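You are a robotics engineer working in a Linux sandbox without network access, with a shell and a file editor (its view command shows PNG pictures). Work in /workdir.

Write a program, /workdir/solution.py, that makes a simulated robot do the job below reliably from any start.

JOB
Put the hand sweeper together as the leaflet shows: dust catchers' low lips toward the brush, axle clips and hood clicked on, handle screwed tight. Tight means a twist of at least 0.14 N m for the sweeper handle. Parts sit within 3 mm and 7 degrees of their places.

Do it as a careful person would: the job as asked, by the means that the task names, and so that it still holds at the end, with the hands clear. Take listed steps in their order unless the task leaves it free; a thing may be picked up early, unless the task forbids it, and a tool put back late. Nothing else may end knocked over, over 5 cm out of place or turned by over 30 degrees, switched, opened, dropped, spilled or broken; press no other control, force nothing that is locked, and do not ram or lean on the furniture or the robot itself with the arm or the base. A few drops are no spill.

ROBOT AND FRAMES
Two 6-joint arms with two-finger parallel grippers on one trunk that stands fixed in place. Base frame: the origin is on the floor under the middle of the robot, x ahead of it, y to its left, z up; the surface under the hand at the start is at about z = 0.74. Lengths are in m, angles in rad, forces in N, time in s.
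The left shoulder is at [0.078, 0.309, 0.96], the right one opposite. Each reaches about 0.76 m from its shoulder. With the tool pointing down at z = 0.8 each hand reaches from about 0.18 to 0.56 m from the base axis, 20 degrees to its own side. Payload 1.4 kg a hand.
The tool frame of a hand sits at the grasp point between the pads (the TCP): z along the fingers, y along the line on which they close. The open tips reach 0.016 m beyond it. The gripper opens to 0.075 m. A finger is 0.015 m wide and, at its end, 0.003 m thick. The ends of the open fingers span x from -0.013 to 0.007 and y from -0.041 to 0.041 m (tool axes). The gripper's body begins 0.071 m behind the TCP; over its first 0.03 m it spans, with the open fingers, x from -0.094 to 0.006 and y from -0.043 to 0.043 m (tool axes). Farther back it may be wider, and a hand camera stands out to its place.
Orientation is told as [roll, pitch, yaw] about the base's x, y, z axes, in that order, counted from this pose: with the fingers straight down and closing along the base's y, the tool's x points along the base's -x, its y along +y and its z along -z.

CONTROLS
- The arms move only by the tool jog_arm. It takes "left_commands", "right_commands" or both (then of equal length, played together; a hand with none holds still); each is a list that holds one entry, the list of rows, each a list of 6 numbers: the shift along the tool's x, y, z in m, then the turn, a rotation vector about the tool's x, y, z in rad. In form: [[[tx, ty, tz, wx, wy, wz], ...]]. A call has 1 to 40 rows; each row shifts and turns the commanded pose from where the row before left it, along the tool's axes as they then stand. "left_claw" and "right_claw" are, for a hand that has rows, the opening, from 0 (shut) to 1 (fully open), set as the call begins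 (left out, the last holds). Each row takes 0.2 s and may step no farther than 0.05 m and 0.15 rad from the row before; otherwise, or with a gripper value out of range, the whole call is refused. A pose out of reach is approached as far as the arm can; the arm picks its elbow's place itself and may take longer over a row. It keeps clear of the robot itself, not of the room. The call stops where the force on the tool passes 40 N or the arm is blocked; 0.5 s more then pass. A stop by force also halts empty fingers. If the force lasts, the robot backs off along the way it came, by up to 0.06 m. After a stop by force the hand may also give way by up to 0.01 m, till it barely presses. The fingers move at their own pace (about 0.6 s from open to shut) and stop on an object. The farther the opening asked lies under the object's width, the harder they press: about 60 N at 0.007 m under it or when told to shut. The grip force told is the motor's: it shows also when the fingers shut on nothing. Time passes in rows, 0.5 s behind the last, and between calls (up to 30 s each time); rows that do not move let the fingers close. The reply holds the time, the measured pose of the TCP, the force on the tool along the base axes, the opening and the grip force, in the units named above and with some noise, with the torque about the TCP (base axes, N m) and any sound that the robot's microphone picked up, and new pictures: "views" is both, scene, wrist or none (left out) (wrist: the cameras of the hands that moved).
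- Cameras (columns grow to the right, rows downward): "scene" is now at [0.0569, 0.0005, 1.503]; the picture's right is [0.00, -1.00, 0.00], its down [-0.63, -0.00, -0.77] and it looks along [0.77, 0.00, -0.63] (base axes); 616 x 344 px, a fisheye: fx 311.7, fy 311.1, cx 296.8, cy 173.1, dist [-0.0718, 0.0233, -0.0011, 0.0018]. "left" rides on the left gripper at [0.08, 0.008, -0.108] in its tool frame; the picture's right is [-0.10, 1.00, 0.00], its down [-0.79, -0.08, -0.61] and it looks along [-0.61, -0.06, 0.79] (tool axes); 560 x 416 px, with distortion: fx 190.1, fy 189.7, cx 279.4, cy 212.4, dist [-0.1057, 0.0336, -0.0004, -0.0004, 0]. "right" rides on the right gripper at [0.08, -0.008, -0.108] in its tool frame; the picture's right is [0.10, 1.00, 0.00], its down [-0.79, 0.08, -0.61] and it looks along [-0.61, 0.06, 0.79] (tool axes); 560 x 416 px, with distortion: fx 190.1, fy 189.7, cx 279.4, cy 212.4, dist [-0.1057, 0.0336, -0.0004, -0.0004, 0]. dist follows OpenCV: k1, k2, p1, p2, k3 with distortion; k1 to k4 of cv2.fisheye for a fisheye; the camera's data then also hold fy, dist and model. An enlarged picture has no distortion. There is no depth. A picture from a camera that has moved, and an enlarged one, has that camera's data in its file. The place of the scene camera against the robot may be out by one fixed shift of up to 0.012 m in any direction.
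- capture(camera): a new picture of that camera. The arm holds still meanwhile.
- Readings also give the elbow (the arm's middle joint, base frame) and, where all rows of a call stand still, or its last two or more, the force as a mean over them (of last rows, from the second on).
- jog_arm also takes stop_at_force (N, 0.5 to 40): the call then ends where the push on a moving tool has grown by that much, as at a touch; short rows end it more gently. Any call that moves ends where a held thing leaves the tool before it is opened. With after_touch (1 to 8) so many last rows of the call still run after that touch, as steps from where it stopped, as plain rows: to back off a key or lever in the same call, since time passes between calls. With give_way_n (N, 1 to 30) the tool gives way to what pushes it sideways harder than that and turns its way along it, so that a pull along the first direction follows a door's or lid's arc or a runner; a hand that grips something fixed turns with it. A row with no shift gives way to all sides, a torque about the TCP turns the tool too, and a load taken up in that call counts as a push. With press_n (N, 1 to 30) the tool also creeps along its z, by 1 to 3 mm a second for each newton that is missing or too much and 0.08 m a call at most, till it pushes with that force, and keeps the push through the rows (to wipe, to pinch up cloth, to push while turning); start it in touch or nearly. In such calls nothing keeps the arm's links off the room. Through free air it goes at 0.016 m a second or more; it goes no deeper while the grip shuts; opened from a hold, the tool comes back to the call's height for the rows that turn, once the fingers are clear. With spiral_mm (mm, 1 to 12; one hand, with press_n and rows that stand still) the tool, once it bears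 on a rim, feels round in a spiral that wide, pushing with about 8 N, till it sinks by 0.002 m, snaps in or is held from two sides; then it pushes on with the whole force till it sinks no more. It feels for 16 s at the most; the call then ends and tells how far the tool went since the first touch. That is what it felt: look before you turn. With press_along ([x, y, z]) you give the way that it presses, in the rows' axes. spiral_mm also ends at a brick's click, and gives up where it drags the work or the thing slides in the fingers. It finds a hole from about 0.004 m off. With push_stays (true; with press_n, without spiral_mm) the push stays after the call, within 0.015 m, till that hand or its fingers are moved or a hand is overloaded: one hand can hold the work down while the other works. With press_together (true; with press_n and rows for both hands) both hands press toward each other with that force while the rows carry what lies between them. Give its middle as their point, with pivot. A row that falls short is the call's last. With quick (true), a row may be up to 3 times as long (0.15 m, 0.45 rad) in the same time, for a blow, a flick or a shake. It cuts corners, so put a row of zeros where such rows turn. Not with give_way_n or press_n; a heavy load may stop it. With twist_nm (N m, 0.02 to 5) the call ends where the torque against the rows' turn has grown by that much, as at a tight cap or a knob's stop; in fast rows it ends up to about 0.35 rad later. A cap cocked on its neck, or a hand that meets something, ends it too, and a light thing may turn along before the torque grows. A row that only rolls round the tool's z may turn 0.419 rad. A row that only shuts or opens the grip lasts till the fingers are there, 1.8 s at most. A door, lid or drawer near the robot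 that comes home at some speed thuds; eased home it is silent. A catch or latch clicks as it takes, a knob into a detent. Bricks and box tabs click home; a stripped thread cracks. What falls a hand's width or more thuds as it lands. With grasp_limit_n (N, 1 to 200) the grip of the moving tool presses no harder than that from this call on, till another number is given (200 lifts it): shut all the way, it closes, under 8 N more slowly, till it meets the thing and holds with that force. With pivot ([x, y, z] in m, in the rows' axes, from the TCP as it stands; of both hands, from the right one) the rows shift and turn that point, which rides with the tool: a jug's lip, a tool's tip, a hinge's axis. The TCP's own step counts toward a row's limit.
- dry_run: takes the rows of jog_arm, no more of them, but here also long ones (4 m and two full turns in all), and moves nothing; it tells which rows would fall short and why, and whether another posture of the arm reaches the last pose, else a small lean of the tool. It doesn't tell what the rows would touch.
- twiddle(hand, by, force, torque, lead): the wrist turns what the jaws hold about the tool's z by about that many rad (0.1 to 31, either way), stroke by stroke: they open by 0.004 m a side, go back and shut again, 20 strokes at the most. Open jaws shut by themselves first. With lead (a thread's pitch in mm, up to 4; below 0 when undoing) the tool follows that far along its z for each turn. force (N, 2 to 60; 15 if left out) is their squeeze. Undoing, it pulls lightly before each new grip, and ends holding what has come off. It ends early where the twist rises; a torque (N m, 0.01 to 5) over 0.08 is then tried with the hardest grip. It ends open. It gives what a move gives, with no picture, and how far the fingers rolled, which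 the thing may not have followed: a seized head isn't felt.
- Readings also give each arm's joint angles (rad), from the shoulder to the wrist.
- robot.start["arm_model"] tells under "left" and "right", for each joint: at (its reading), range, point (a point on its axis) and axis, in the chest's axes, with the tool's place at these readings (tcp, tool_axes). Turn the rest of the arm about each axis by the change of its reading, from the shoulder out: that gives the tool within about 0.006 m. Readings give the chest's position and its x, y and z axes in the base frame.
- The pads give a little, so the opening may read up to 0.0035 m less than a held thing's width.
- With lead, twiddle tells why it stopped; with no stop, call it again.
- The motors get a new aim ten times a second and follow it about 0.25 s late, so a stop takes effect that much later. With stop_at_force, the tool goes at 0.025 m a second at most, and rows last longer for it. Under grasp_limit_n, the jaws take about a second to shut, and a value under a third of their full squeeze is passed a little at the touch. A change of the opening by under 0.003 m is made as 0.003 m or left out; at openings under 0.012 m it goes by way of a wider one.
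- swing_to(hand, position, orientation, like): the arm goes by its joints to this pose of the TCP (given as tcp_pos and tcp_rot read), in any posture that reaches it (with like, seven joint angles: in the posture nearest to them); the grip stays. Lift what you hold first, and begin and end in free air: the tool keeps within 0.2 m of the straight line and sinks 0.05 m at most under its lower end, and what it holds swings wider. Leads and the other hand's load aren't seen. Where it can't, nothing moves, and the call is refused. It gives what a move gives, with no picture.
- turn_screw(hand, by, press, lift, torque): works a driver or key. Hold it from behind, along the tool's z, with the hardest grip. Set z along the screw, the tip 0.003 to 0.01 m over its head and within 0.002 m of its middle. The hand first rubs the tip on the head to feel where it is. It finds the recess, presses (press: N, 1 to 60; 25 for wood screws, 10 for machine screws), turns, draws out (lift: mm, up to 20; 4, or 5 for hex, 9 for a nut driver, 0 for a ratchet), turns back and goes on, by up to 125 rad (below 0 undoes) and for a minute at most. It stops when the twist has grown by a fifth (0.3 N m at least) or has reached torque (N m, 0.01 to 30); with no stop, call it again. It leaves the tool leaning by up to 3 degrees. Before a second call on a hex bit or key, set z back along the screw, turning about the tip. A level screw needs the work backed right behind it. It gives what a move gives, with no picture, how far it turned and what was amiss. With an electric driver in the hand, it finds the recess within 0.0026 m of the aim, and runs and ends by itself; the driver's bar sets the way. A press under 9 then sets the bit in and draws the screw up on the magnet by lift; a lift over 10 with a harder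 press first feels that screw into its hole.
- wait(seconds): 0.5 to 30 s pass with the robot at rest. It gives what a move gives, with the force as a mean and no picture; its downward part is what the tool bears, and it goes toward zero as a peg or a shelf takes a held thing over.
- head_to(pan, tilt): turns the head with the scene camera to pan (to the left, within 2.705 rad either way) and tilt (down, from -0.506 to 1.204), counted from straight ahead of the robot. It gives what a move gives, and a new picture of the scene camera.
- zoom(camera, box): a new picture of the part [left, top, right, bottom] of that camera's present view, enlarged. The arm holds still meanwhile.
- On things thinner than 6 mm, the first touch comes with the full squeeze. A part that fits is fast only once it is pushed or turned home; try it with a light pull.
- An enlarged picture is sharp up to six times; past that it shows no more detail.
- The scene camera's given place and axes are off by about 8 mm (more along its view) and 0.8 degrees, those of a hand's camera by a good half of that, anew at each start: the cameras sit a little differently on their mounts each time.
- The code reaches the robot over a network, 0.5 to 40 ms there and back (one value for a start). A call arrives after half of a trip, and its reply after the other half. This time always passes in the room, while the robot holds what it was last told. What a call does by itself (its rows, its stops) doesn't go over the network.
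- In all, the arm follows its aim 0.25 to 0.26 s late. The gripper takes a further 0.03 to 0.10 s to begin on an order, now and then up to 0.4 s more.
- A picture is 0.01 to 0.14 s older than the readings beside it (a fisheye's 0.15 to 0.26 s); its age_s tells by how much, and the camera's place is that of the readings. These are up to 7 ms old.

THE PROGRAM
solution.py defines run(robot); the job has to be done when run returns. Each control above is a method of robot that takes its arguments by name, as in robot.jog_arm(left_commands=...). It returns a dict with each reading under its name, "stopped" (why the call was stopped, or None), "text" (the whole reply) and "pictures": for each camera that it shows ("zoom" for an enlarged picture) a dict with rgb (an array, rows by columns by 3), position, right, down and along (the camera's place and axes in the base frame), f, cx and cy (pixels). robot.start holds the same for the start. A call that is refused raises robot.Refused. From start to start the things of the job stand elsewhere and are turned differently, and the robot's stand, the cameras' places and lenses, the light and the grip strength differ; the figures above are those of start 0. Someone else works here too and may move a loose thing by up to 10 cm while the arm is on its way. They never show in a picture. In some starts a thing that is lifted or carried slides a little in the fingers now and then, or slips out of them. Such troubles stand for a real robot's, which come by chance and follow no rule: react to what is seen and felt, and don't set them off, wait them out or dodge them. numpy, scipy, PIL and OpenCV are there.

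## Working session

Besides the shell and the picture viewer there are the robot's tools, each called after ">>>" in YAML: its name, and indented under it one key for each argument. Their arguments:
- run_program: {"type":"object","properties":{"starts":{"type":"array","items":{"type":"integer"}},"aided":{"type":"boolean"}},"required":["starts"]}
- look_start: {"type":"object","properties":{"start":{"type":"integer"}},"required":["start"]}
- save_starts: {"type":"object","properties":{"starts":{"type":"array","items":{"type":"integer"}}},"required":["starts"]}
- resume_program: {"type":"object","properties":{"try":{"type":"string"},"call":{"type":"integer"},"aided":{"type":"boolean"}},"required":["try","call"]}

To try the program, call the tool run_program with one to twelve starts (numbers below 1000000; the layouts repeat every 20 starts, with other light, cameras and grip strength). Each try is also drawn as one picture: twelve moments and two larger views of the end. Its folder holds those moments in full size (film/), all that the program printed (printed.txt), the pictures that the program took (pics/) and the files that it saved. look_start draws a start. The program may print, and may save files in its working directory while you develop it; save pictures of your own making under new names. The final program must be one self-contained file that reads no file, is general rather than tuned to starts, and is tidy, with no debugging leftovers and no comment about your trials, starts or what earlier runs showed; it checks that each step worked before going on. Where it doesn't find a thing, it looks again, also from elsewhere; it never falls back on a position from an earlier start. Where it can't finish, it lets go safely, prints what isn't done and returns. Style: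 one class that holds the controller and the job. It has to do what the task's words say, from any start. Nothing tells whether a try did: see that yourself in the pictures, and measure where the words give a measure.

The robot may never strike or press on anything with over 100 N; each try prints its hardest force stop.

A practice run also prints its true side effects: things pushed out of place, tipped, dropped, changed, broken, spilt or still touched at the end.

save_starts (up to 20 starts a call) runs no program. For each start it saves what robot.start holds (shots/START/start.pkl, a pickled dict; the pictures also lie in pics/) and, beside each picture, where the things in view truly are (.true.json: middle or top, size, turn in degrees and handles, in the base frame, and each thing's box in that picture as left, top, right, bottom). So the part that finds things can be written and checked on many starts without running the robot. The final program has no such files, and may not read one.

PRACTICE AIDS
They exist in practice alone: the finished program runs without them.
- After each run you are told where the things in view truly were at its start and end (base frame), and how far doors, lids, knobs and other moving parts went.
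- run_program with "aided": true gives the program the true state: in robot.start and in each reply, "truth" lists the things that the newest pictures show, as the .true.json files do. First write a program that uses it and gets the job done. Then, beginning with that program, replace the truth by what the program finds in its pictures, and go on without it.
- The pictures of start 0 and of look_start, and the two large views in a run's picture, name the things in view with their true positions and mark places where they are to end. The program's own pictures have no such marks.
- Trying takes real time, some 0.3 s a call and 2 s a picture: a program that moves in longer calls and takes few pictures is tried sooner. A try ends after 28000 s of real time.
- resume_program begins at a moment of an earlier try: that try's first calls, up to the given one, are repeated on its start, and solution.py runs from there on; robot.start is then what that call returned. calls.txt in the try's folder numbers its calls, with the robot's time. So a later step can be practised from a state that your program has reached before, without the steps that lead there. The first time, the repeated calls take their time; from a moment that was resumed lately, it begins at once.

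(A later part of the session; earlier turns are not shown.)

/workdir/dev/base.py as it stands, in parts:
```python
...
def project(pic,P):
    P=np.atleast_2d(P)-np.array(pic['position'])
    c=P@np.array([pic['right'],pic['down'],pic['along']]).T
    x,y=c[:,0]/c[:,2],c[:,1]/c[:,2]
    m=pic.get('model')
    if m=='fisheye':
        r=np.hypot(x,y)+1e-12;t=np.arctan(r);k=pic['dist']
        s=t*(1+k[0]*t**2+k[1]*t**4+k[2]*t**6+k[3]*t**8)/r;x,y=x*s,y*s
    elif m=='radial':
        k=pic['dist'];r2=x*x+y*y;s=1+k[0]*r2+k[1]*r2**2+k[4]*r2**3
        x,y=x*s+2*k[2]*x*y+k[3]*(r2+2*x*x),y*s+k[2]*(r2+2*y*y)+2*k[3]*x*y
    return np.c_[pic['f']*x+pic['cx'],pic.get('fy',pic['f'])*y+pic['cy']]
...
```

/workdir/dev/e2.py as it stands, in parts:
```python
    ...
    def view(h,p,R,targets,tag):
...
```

View /workdir/pics/a.png

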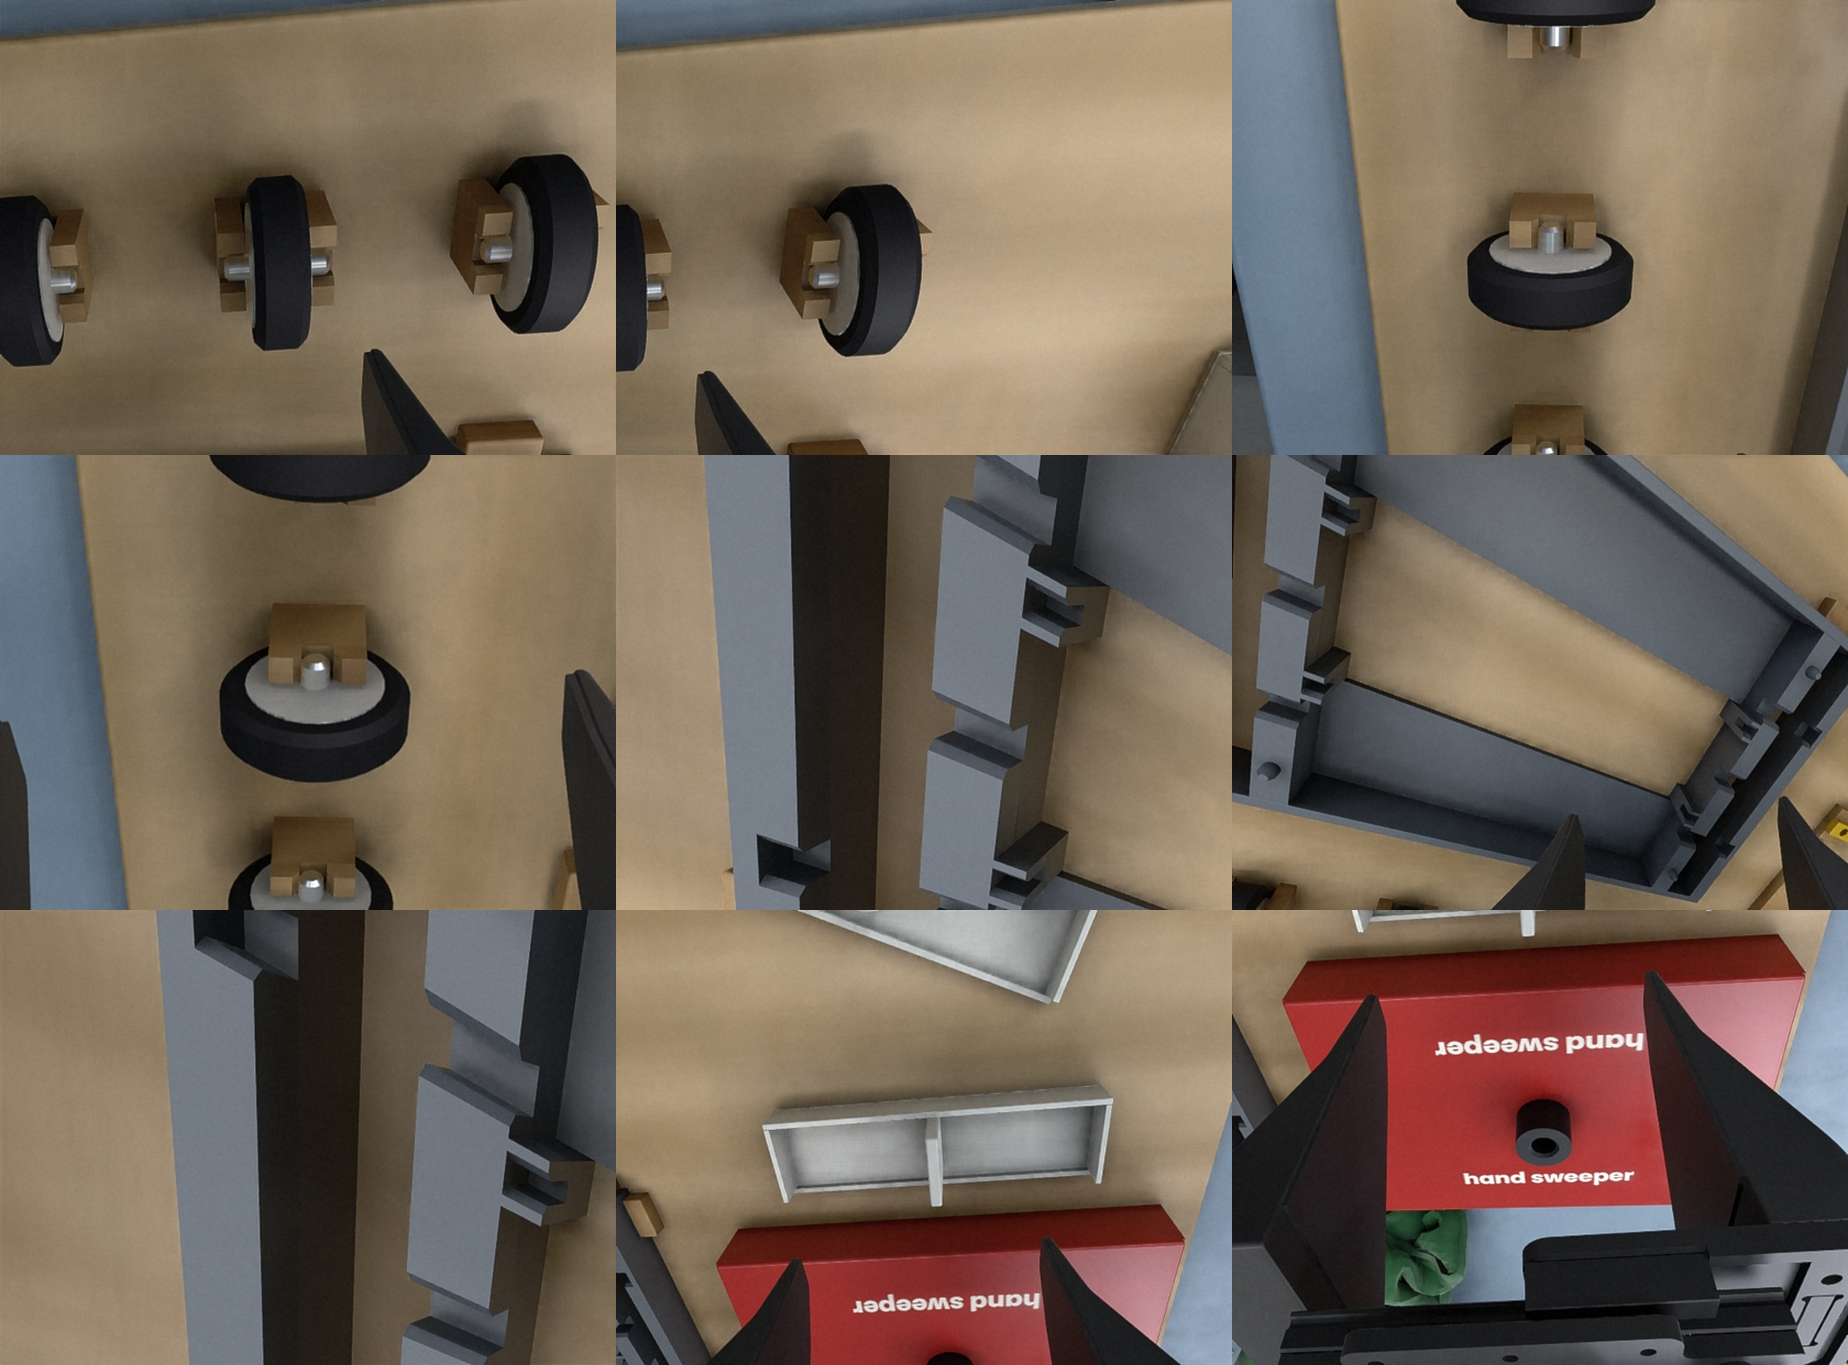

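View /workdir/pics/b.png

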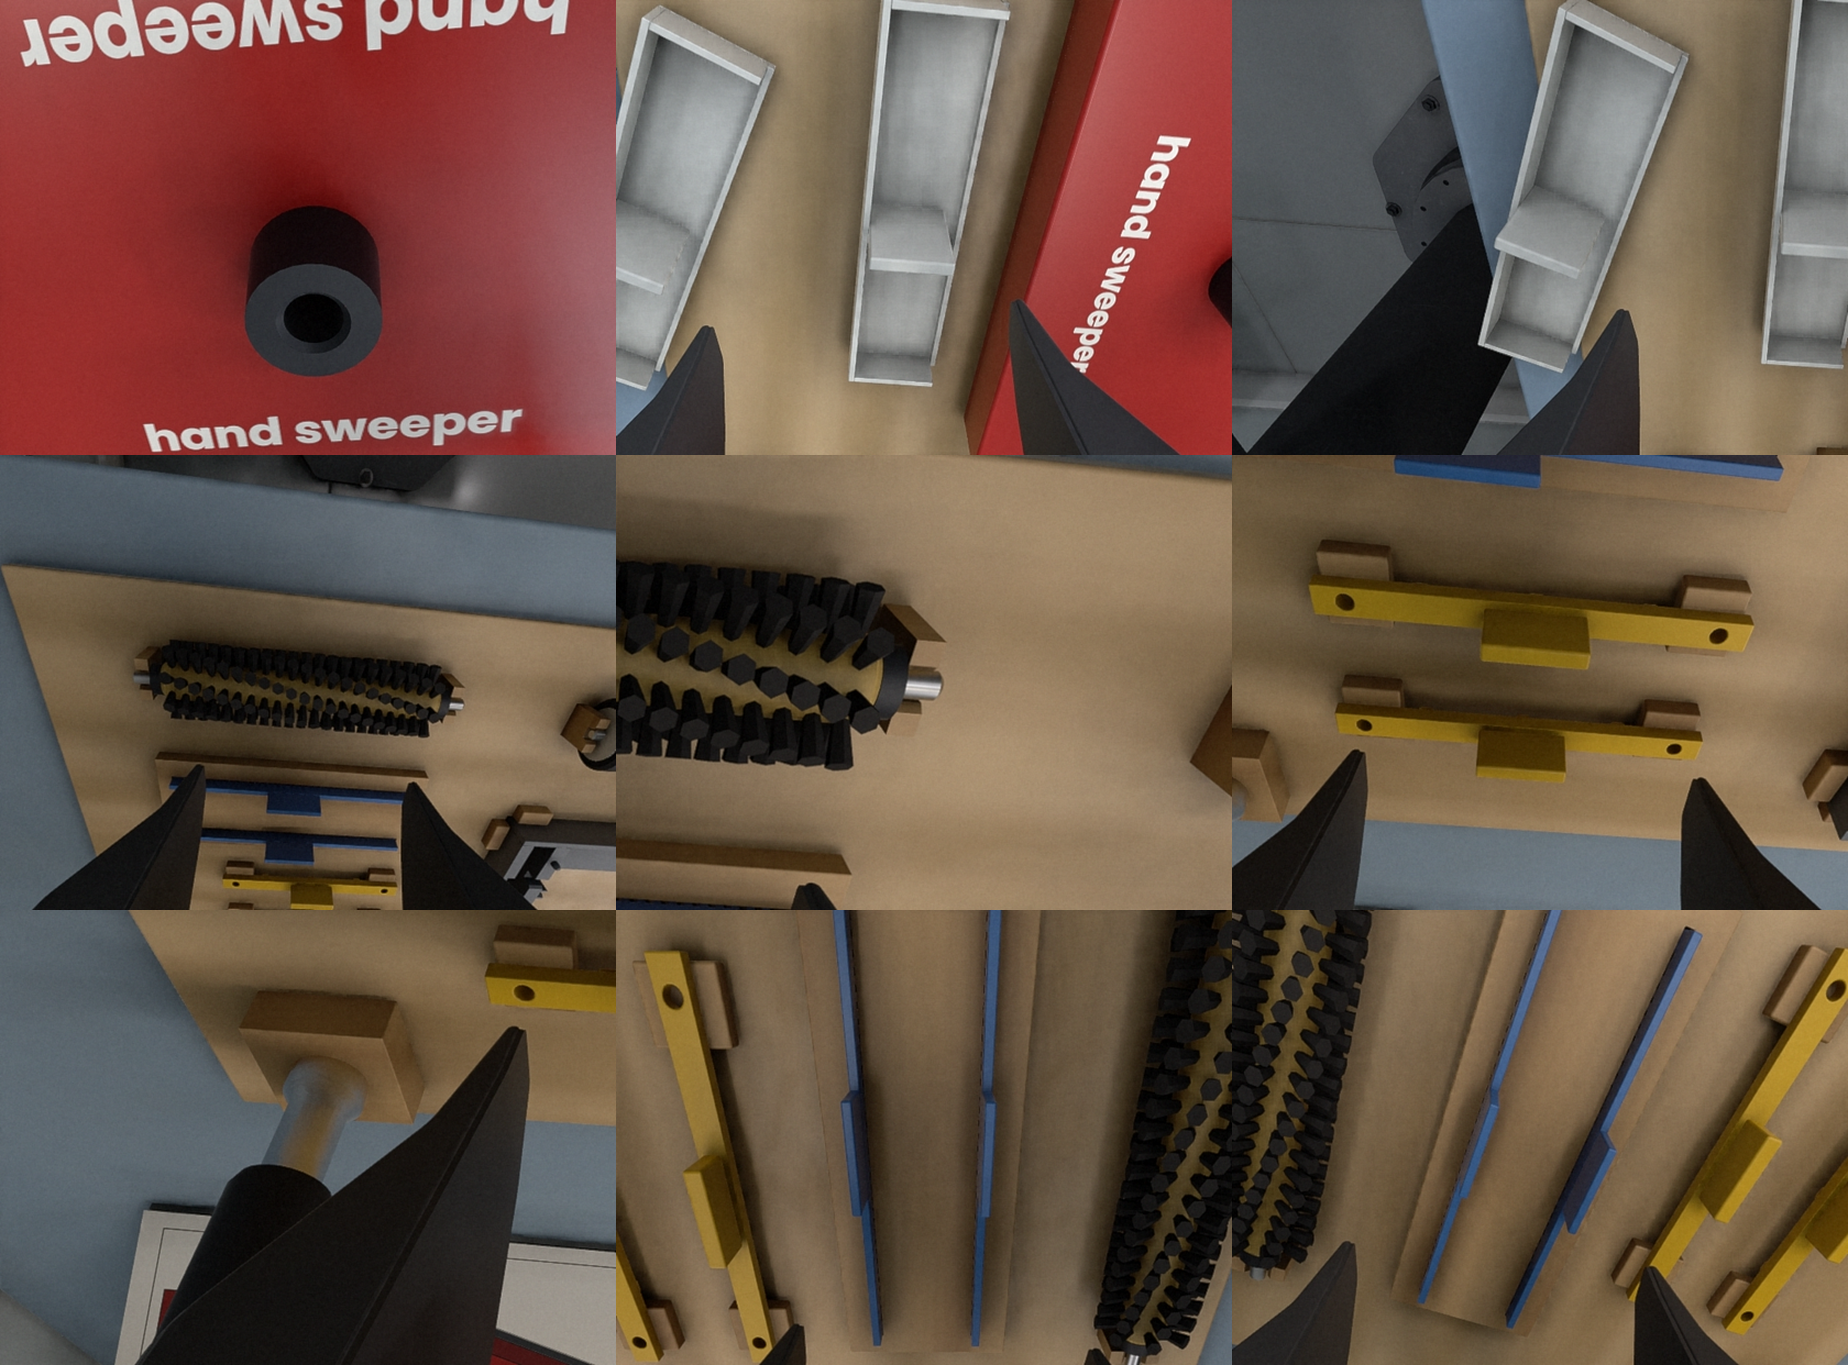

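```bash
cd /workdir && cat > dev/rect.py <<'EOF'
exec(open('/workdir/dev/base.py').read())
def rect(pic,x0,x1,y0,y1,z,s=6,org=(472,148,749),grid=10):
    xs=np.arange(x1,x0,-1/s);ys=np.arange(y1,y0,-1/s)
    X,Y=np.meshgrid(xs,ys,indexing='ij')
    P=(np.c_[X.ravel(),Y.ravel(),np.full(X.size,z)]+org)/1000
    uv=project(pic,P).astype(np.float32).reshape(*X.shape,2)
    im=cv2.remap(pic['rgb'],uv[...,0],uv[...,1],cv2.INTER_CUBIC)
    im=(255*(im/255.)**0.7).astype(np.uint8)
    ov=im.copy()
    for x in range(int(np.ceil(x0/grid))*grid,x1,grid):
        r=int((x1-x)*s);cv2.line(ov,(0,r),(im.shape[1],r),(0,255,0),1);cv2.putText(im,str(x),(0,r),0,.4,(255,255,255))
    for y in range(int(np.ceil(y0/grid))*grid,y1,grid):
        c=int((y1-y)*s);cv2.line(ov,(c,0),(c,im.shape[0]),(0,255,0),1);cv2.putText(im,str(y),(c,10),0,.4,(255,255,255))
    return cv2.addWeighted(im,.75,ov,.25,0)[:,:,::-1]
EOF
cat > /tmp/t.py <<'EOF'
exec(open('/workdir/dev/rect.py').read())
L=pickle.load(open('/workdir/runs/004_start1/e1.pkl','rb'))
cv2.imwrite('pics/a.png',rect(L[0][2],-60,140,-130,130,28,s=6))
EOF
python3 /tmp/t.py
```

```text
(no output)
```

View /workdir/pics/a.png

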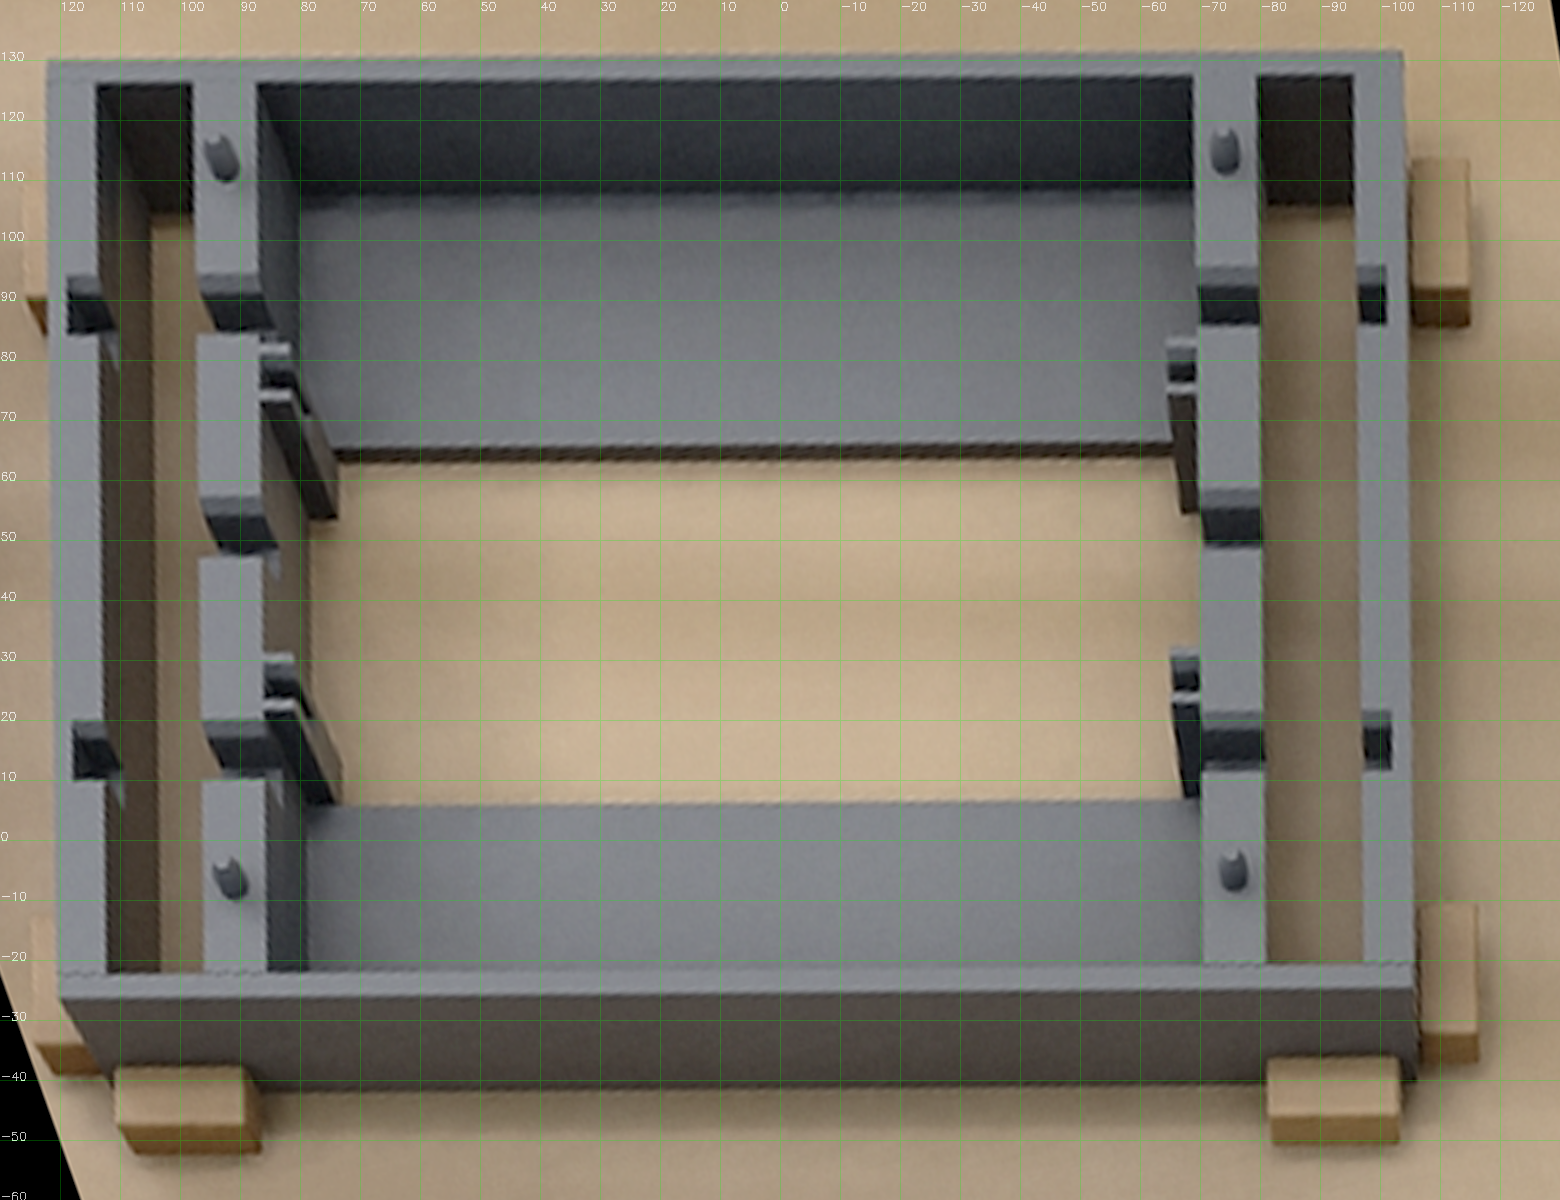

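```bash
mkdir -p /workdir/src && cd /workdir && cat > src/a_geom.py <<'EOF'
import math
from types import SimpleNamespace

import cv2
import numpy as np
from scipy.spatial.transform import Rotation

X, Y, Z = np.eye(3)


# ---------------------------------------------------------------- rigid motions

def turn(vector):
    """Rotation matrix of a rotation vector given in degrees."""
    return Rotation.from_rotvec(np.array(vector, float), degrees=True).as_matrix()


def turn_of(matrix):
    """Rotation vector, in degrees, of a rotation matrix or a pose."""
    return Rotation.from_matrix(matrix[:3, :3]).as_rotvec(degrees=True)


def pose(place=(0, 0, 0), axes=np.eye(3)):
    result = np.eye(4)
    result[:3, :3], result[:3, 3] = axes, place
    return result


def inverse(a):
    return pose(-a[:3, :3].T @ a[:3, 3], a[:3, :3].T)


def carry(a, points):
    return np.asarray(points, float) @ a[:3, :3].T + a[:3, 3]


def shifted(a, shift):
    return pose(a[:3, 3] + shift, a[:3, :3])


def turned(a, vector, about=None):
    """Pose a, turned by a rotation vector about a point (its own origin if none)."""
    about = a[:3, 3] if about is None else np.asarray(about, float)
    return pose(about, turn(vector)) @ pose(-about) @ a


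def screw(six):
    return pose(six[:3], turn(six[3:]))


def screw_of(a):
    return np.r_[a[:3, 3], turn_of(a)]


def gap(a, b):
    """Shift and turn, along the common axes, that take pose a to pose b."""
    return np.r_[b[:3, 3] - a[:3, 3], turn_of(b[:3, :3] @ a[:3, :3].T)]


def unit(v):
    v = np.asarray(v, float)
    return v / (np.linalg.norm(v, axis=-1, keepdims=True) + 1e-12)


def norm(v):
    return float(np.linalg.norm(v))


# ---------------------------------------------------------------- shapes

WOOD, GREY, YELLOW, BLUE, WHITE, RED, BLACK, STEEL, TABLE, OLIVE, UNKNOWN = range(11)
PAINTS = np.array([[170, 140, 100], [98, 103, 112], [180, 145, 20], [55, 92, 145],
                   [180, 180, 176], [170, 50, 50], [36, 36, 38], [135, 135, 135],
                   [105, 125, 145], [110, 90, 40], [90, 90, 90]], float)


def loft(lower, upper, paint, round_=False, drawn=True):
    """A convex solid between two rings of points. Only drawn solids give edges to fit."""
    lower, upper = np.array(lower, float), np.array(upper, float)
    count = len(lower)
    corners = np.r_[lower, upper]
    low2, up2 = np.roll(lower, -1, 0), np.roll(upper, -1, 0)
    normals = unit(np.r_[np.cross(up2 - lower, upper - low2),
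                         [np.cross(lower, low2).sum(0), np.cross(upper, up2).sum(0)]])
    anchors = np.r_[(lower + low2 + upper + up2) / 4, [lower.mean(0), upper.mean(0)]]
    normals *= np.sign(((anchors - corners.mean(0)) * normals).sum(1))[:, None]
    sides = normals[:count]
    caps = [np.tile(normals[count + i], (count, 1)) for i in (0, 1)]
    edges = np.concatenate([np.stack([lower, low2, sides, caps[0]], 1),
                            np.stack([upper, up2, sides, caps[1]], 1),
                            np.stack([lower, upper, sides, np.roll(sides, 1, 0)], 1)])
    smooth = np.r_[np.zeros(2 * count, bool), np.full(count, round_)]
    keep = slice(None) if drawn else slice(0)
    return SimpleNamespace(planes=np.c_[normals, (normals * anchors).sum(1)], corners=corners,
                           edges=edges[keep], smooth=smooth[keep], paint=paint)


def box(xs, ys, zs, paint, drawn=True):
    ring = [(xs[0], ys[0]), (xs[1], ys[0]), (xs[1], ys[1]), (xs[0], ys[1])]
    return loft(*[[(x, y, z) for x, y in ring] for z in zs], paint, drawn=drawn)


def prism(outline, ys, paint):
    """An outline of (x, z) points, drawn out along y."""
    return loft(*[[(x, y, z) for x, z in outline] for y in ys], paint)


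def rod(axis, through, ends, radii, paint, sides=24, drawn=True):
    """A cylinder or cone along axis 0, 1 or 2."""
    angles = (np.arange(sides) + 0.5) * 2 * np.pi / sides
    rings = [np.roll(np.c_[np.full(sides, end), r * np.cos(angles), r * np.sin(angles)], axis, 1)
             + through for end, r in zip(ends, np.broadcast_to(radii, 2))]
    return loft(*rings, paint, round_=True, drawn=drawn)


def around(middle, half):
    return middle - half, middle + half


def shape(solids):
    """Solids packed into arrays for ray casting."""
    most = max(len(s.planes) for s in solids)
    return SimpleNamespace(
        planes=np.array([np.r_[s.planes, np.tile(s.planes[-1], (most - len(s.planes), 1))]
                         for s in solids], np.float32),
        low=np.array([s.corners.min(0) for s in solids], np.float32),
        high=np.array([s.corners.max(0) for s in solids], np.float32),
        corners=np.concatenate([s.corners for s in solids]),
        edges=np.concatenate([s.edges for s in solids]),
        smooth=np.concatenate([s.smooth for s in solids]),
        paints=np.array([s.paint for s in solids]))


def cast(bodies, origin, rays):
    """Depth, surface normal, paint and body number where rays first meet (shape, pose) bodies."""
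    depth, normal = np.full(len(rays), 1e5), np.tile(Z, (len(rays), 1))
    paint, owner = np.full(len(rays), UNKNOWN), np.full(len(rays), -1)
    for number, (form, place) in enumerate(bodies):
        start = carry(inverse(place), origin).astype(np.float32)
        ways = (rays @ place[:3, :3] + 1e-9).astype(np.float32)
        a, b = (form.low.min(0) - start) / ways, (form.high.max(0) - start) / ways
        near = np.flatnonzero(np.minimum(a, b).max(1).clip(0) <= np.maximum(a, b).min(1))
        enter, leave = np.float32(0), np.float32(1e5)
        for k in range(3):
            a = (form.low[:, k] - start[k]) / ways[near, k, None]
            b = (form.high[:, k] - start[k]) / ways[near, k, None]
            enter, leave = np.maximum(enter, np.minimum(a, b)), np.minimum(leave, np.maximum(a, b))
        ray, solid = np.nonzero(enter <= leave)
        ray = near[ray]
        slope = np.einsum('pkc,pc->pk', form.planes[solid, :, :3], ways[ray])
        reach = (form.planes[:, :, 3] - form.planes[:, :, :3] @ start)[solid] / (slope + 1e-12)
        entries = np.where(slope < 0, reach, -1e9)
        face, first = entries.argmax(1), entries.max(1)
        hit = (first <= np.where(slope >= 0, reach, 1e9).min(1)) & (first > 0) & (first < depth[ray])
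        order = np.flatnonzero(hit)
        order = order[np.argsort(-first[order])]
        ray, solid = ray[order], solid[order]
        depth[ray], paint[ray], owner[ray] = first[order], form.paints[solid], number
        normal[ray] = form.planes[solid, face[order], :3] @ place[:3, :3].T
    return depth, normal, paint, owner


EOF
cat > src/c_vision.py <<'EOF'
# ---------------------------------------------------------------- pictures

def view_of(picture):
    """A picture with its lens and the camera's pose as the robot reports it."""
    axes = np.array([picture['right'], picture['down'], picture['along']], float).T
    told = pose(np.array(picture['position']) * 1000, Rotation.from_matrix(axes).as_matrix())
    rgb = np.asarray(picture['rgb'], np.float32)
    return SimpleNamespace(
        rgb=rgb, size=np.array(rgb.shape[1::-1]), told=told, pose=told,
        focal=np.array([picture['f'], picture.get('fy', picture['f'])]),
        centre=np.array([picture['cx'], picture['cy']]),
        model=picture.get('model'), dist=picture.get('dist'))


def to_pixels(view, local):
    """Pixels of points given in the camera's axes."""
    flat = local[..., :2] / np.maximum(local[..., 2:], 1e-3)
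    r2, k = (flat ** 2).sum(-1, keepdims=True), view.dist
    if view.model == 'fisheye':
        r = np.sqrt(r2) + 1e-9
        t = np.arctan(r)
        flat = flat * t / r * (1 + k[0] * t ** 2 + k[1] * t ** 4 + k[2] * t ** 6 + k[3] * t ** 8)
    elif view.model:
        mixed = 2 * flat[..., :1] * flat[..., 1:] * [k[2], k[3]] + (r2 + 2 * flat ** 2) * [k[3], k[2]]
        flat = flat * (1 + k[0] * r2 + k[1] * r2 ** 2 + k[4] * r2 ** 3) + mixed
    return flat * view.focal + view.centre


def pixels_of(view, points):
    return to_pixels(view, carry(inverse(view.pose), points))


def inside(view, pixels, margin=3):
    return ((pixels >= margin) & (pixels <= view.size - 1 - margin)).all(-1)


def colours_at(image, pixels):
    flat = pixels.reshape(-1, 2).astype(np.float32)
    count = len(flat)
    flat = np.resize(flat, (count // 1024 + 1, 1024, 2))
    found = cv2.remap(image, flat, None, cv2.INTER_LINEAR, borderMode=cv2.BORDER_REPLICATE)
    return found.reshape(-1, image.shape[2])[:count].reshape(pixels.shape[:-1] + (image.shape[2],))


def shade(paint, normal):
    return PAINTS[paint] * (0.58 + 0.42 * normal[:, 2:])


def edge_samples(view, bodies, others, spacing=5.0, most=1500):
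    """Points on the visible edges of bodies, with the change of colour expected across each."""
    eye, found = view.pose[:3, 3], []
    for number, (form, place) in enumerate(bodies):
        a, b = carry(place, form.edges[:, 0]), carry(place, form.edges[:, 1])
        front = np.einsum('ekc,ec->ek', form.edges[:, 2:] @ place[:3, :3].T, eye - a) > 0
        wanted = np.where(form.smooth, front[:, 0] != front[:, 1], front.any(1))
        counts = np.linalg.norm(np.cross(unit(a - eye), unit(b - eye)), axis=1) * view.focal[0] / spacing
        counts = (counts + np.arange(len(a)) * 0.618 % 1).astype(int) * wanted
        edge = np.repeat(np.arange(len(a)), counts)
        share = (np.arange(len(edge)) - (np.cumsum(counts) - counts)[edge] + 0.5) / counts[edge]
        found.append(np.c_[a[edge] + share[:, None] * (b - a)[edge], unit(b - a)[edge],
                           np.full(len(edge), number), edge, share])
    found = np.concatenate(found)
    local = carry(inverse(view.pose), found[:, :3])
    found = found[(local[:, 2] > 0.4 * np.linalg.norm(local, axis=1)) & inside(view, to_pixels(view, local))]
    if len(found) > 3 * most:
        found = found[np.linspace(0, len(found) - 1, 3 * most).astype(int)]
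    points, along = found[:, :3], found[:, 3:6]
    distance, sight = np.linalg.norm(points - eye, axis=1), unit(points - eye)
    aside = unit(np.cross(sight, along)) / view.focal[0]
    count = len(points)
    depth, normal, paint, _ = cast(list(bodies) + list(others), eye,
                                   unit(np.concatenate([sight + k * aside for k in (-0.1, 0.1, -1.5, 1.5)])))
    depth, paint = depth.reshape(4, count), paint.reshape(4, count)
    colour = shade(paint.ravel(), normal).reshape(4, count, 3)
    change = colour[1] - colour[0]
    contrast = np.linalg.norm(change, axis=1) / (np.linalg.norm(colour[0] + colour[1], axis=1) / 2 + 40)
    wide = ((colour[3] - colour[2]) * unit(change)).sum(1) > 0.6 * np.linalg.norm(change, axis=1)
    good = ((np.abs(depth[:2].min(0) - distance) < 0.5 + distance / view.focal[0]) & (contrast > 0.12)
            & wide & (paint != UNKNOWN).all(0))
    pixels = pixels_of(view, points[good])
    tangent = unit(pixels_of(view, points[good] + 0.01 * along[good]) - pixels)
    across = tangent[:, ::-1] * [1, -1]
    across *= np.sign((across * (pixels_of(view, points[good] + aside[good]) - pixels)).sum(1))[:, None]
    return SimpleNamespace(points=points[good], pixels=pixels, across=across, change=unit(change[good]),
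                           weight=np.minimum(contrast[good] / 0.4, 1), source=found[good, 6:])


def edge_candidates(view, samples, reach, blur=0.8):
    """Offsets and strengths of the picture's edges along each sample's normal."""
    steps = np.arange(-reach - 1, reach + 1.01, 0.5)
    along = samples.across[:, ::-1] * [1, -1]
    line = samples.pixels[:, None] + steps[:, None] * samples.across[:, None]
    image = cv2.GaussianBlur(view.rgb, (0, 0), blur)
    colours = sum(colours_at(image, line + k * along[:, None]) for k in (-1.5, 0, 1.5)) / 3
    profile = np.einsum('nsc,nc->ns', colours, samples.change)
    slope = profile[:, 2:] - profile[:, :-2]
    left, mid, right = slope[:, :-2], slope[:, 1:-1], slope[:, 2:]
    relative = mid / (np.linalg.norm(colours[:, 2:-2], axis=2) + 40) * blur
    strength = np.where((mid > left) & (mid >= right) & (relative > 0.015),
                        relative / (np.abs(relative) + 0.06), 0)
    offset = steps[2:-2] + 0.25 * np.clip((left - right) / np.minimum(left - 2 * mid + right, -1e-6), -1, 1)
    best = np.argsort(-strength, axis=1)[:, :6]
    return np.take_along_axis(offset, best, 1), np.take_along_axis(strength, best, 1)


def pixel_motion(view, points, pivot):
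    """How the pixels of points move with a small shift and turn along the axes of pivot."""
    base, columns = pixels_of(view, points), []
    for k in range(6):
        nudge = pivot @ screw(np.eye(6)[k] * 0.01) @ inverse(pivot)
        columns.append((pixels_of(view, carry(nudge, points)) - base) / 0.01)
    return np.stack(columns, -1)


EOF
cat > dev/pmodel.py <<'EOF'
P0=dict(bt=9,fh=28,fx=76,fy=110,ew=72,ow=102,iw1=86.5,iw0=76.5,nx=36,nw=3.2,nc=4.8,nd=19,ncz=25.5,ond=107,
 pegx=58,pegy=81.5,pegr=2.4,pegr2=1.0,pegz=31.5,pegt=34,gx=25,gw=4.5,gy=71.5,gz=28,gs=2,gs2=3.2,gcz=25,gd=10,flx=29.5,flz=3,
 nbx0=77,nbx1=85,nby0=80,nby1=100,nbz=10,sbx0=50,sbx1=70,sby0=111,sby1=119,
 wr=20,wr2=18,ww=6,ww2=4,whr=14,whw=6.5,war=2.5,wal=12,wz=20.5,cx=9,cy0=7,cy1=12,cz=22.5,cn=3.5,cnz=18,
 rr=18.5,rl=70,rar=2.5,ral=84.5,rcr=8,rcl=75.5,rz=20.5,rcx=9,rcy0=77,rcy1=82,rcz=22.5,
 kbx0=-68,kbx1=-2,kby=80,kbz=14,kl=75.5,kt=1.5,kz0=2,kz1=26,kz2=38,ktl=16,ksz=18,
 cl=68,cw=5,cz0=11,cz1=17,cz2=33,ctl=15,ctw=3,csx=9,csy0=50,csy1=70,csz=11,chx=58,chr=2.7,
 hbx=20,hbz=20,hr=13.5,hz0=62,hz1=133,hr1=8,hsr=8,
 ox=79.5,oy=113.5,oz=36,obr=14,obz=56,ohr=7,
 dl=75,dw=20.5,dh=24,dlip=10,dt=2,dfw=2,dfx=16,dfz=46,dfl=2,
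 wx=-110,rx=-120,ry=-265,k1=-55,k2=-15,ky=-265,c1=35,c2=85,cy=-245,hx=125,hy=-365,fxo=40)
def build(p):
    p=SimpleNamespace(**p);S={}
    pm=(1,-1)
    f=[]
    for s in pm:
        f.append(box((s*p.ew,s*p.fx),(-p.fy,p.fy),(0,p.fh),GREY))
        f.append(box((s*p.flx,s*p.ew),(-p.iw0,p.iw0),(0,p.flz),GREY))
        f.append(box((-p.ew,p.ew),(s*p.ond,s*p.fy),(0,p.fh),GREY))
        for ys,ns in(((s*p.iw0,s*p.iw1),(-p.nx,0,p.nx)),((s*p.ow,s*p.ond),(-p.nx,p.nx))):
            f.append(box((-p.ew,p.ew),ys,(0,p.nd),GREY))
            st=[None]+list(ns)+[None]
            for a,b in zip(st,st[1:]):
                a0,a1=(-p.ew,-p.ew) if a is None else (a+p.nw,a+p.nc)
                b0,b1=(p.ew,p.ew) if b is None else (b-p.nw,b-p.nc)
                f.append(prism([(a0,p.nd),(b0,p.nd),(b0,p.ncz),(b1,p.fh),(a1,p.fh),(a0,p.ncz)],ys,GREY))
        for t in pm:
            f.append(rod(2,(t*p.pegx,s*p.pegy,0),(p.fh,p.pegz),p.pegr,GREY,12))
            f.append(rod(2,(t*p.pegx,s*p.pegy,0),(p.pegz,p.pegt),(p.pegr,p.pegr2),GREY,12))
            f.append(box(around(t*p.gx,p.gw),(s*p.gy,s*p.iw0),(0,p.gd),GREY))
            for u in pm:
                f.append(prism([(t*p.gx+u*a,z) for a,z in((p.gw,p.gd),(p.gs,p.gd),(p.gs,p.gcz),(p.gs2,p.gz),(p.gw,p.gz))],(s*p.gy,s*p.iw0),GREY))
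    S['frame']=shape(f)
    b=[box((-160,160),(-410,410),(-p.bt,0),WOOD),box((-200,400),(-520,600),(-30,-p.bt),TABLE,False)]
    for s in pm:
        for t in pm:
            b.append(box((p.fxo+t*p.nbx0,p.fxo+t*p.nbx1),(s*p.nby0,s*p.nby1),(0,p.nbz),WOOD))
            b.append(box((p.fxo+t*p.sbx0,p.fxo+t*p.sbx1),(s*p.sby0,s*p.sby1),(0,p.nbz),WOOD))
        for x,y,cx,y0,y1,cz in[(p.wx,y,p.cx,p.cy0,p.cy1,p.cz) for y in(-90,-30,30,90)]+[(p.rx,p.ry,p.rcx,p.rcy0,p.rcy1,p.rcz)]:
            b.append(box(around(x,cx),(y+s*y0,y+s*y1),(0,p.cnz),WOOD))
            for t in pm:b.append(box((x+t*p.cn,x+t*cx),(y+s*y0,y+s*y1),(p.cnz,cz),WOOD))
        for x in(p.c1,p.c2): b.append(box(around(x,p.csx),(p.cy+s*p.csy0,p.cy+s*p.csy1),(0,p.csz),WOOD))
    b.append(box((p.kbx0,p.kbx1),around(p.ky,p.kby),(0,p.kbz),WOOD))
    b.append(box(around(p.hx,p.hbx),around(p.hy,p.hbx),(0,p.hbz),WOOD))
    S['board']=shape(b)
    O=(0,0,0)
    S['wheel']=shape([rod(1,O,(-p.ww2,p.ww2),p.wr,BLACK),rod(1,O,(p.ww2,p.ww),(p.wr,p.wr2),BLACK),rod(1,O,(-p.ww2,-p.ww),(p.wr,p.wr2),BLACK),rod(1,O,(-p.whw,p.whw),p.whr,WHITE),rod(1,O,(-p.wal,p.wal),p.war,STEEL,12)])
    S['roller']=shape([rod(1,O,(-p.rl,p.rl),p.rr,BLACK),rod(1,O,(-p.rcl,p.rcl),p.rcr,BLACK),rod(1,O,(-p.ral,p.ral),p.rar,STEEL,12)])
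    S['comb']=shape([box((-p.kt,p.kt),(-p.kl,p.kl),(p.ksz,p.kz1),BLUE),box((-p.kt,p.kt),(-p.ktl,p.ktl),(p.kz1,p.kz2),BLUE),box((-1,1),(-70,70),(p.kz0,p.ksz),BLACK,False)])
    S['clip']=shape([box((-p.cw,p.cw),(-p.cl,p.cl),(p.cz0,p.cz1),YELLOW),box((-p.ctw,p.ctw),(-p.ctl,p.ctl),(p.cz1,p.cz2),YELLOW)]+[rod(2,(0,s*p.chx,0),(p.cz1-1,p.cz1+.02),p.chr,BLACK,12) for s in pm])
    S['handle']=shape([rod(2,O,(p.hz0,p.hz1),p.hr,BLACK),rod(2,O,(p.hz1,138),(p.hr,p.hr1),BLACK),rod(2,O,(p.hbz,p.hz0),p.hsr,STEEL)])
    S['hood']=shape([box((-p.ox,p.ox),(-p.oy,p.oy),(0,p.oz),RED),rod(2,O,(p.oz,p.obz),p.obr,BLACK)])
    S['catcher']=shape([box((-p.dw,p.dw),(-p.dl,p.dl),(0,p.dfl),WHITE),box((-p.dw,p.dt-p.dw),(-p.dl,p.dl),(0,p.dh),WHITE),box((p.dw-p.dt,p.dw),(-p.dl,p.dl),(0,p.dlip),WHITE),box((-p.dfx,p.dfx),(-p.dfw,p.dfw),(0,p.dfz),WHITE)]+[box((-p.dw,p.dw),(s*p.dl,s*(p.dl-p.dt)),(0,p.dh),WHITE) for s in pm])
    B=[(S['board'],pose()),(S['frame'],pose((p.fxo,0,0)))]+[(S['wheel'],pose((p.wx,y,p.wz))) for y in(-90,-30,30,90)]+[(S['roller'],pose((p.rx,p.ry,p.rz)))]
    B+=[(S['comb'],pose((x,p.ky,0))) for x in(p.k1,p.k2)]+[(S['clip'],pose((x,p.cy,0))) for x in(p.c1,p.c2)]+[(S['handle'],pose((p.hx,p.hy,0))),(S['hood'],pose((72,275,0))),(S['catcher'],pose((-50,275,0))),(S['catcher'],pose((-151,262,0),turn((0,0,-22))))]
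    return B
def draw(view,bodies,others=(),sc=2,spacing=3):
    s=edge_samples(view,bodies,others,spacing,most=6000)
    im=(255*(view.rgb/255)**.75).astype(np.uint8)
    im=cv2.resize(im,None,fx=sc,fy=sc,interpolation=cv2.INTER_CUBIC)
    for u in s.pixels: cv2.circle(im,tuple(((u+.5)*sc*16-8).astype(int)),8,(0,255,0),-1,cv2.LINE_8,4)
    return im[:,:,::-1]
EOF
cat > /tmp/t.py <<'EOF'
import pickle,time
for f in('src/a_geom.py','src/c_vision.py','dev/pmodel.py'):exec(open(f).read())
L=pickle.load(open('/workdir/runs/005_start1/e2.pkl','rb'))
B=build(P0)
ims=[]
for i in (0,16,28,41):
    v=view_of(L[i][2]);v.pose=pose((-472,-148,-749))@v.told
    t=time.time();ims.append(draw(v,B,sc=1.5));print(time.time()-t)
cv2.imwrite('pics/a.png',np.vstack([np.hstack(ims[:2]),np.hstack(ims[2:])]))
EOF
python3 /tmp/t.py
```

```text
0.11750268936157227
0.12920522689819336
0.07188010215759277
0.05182027816772461
```

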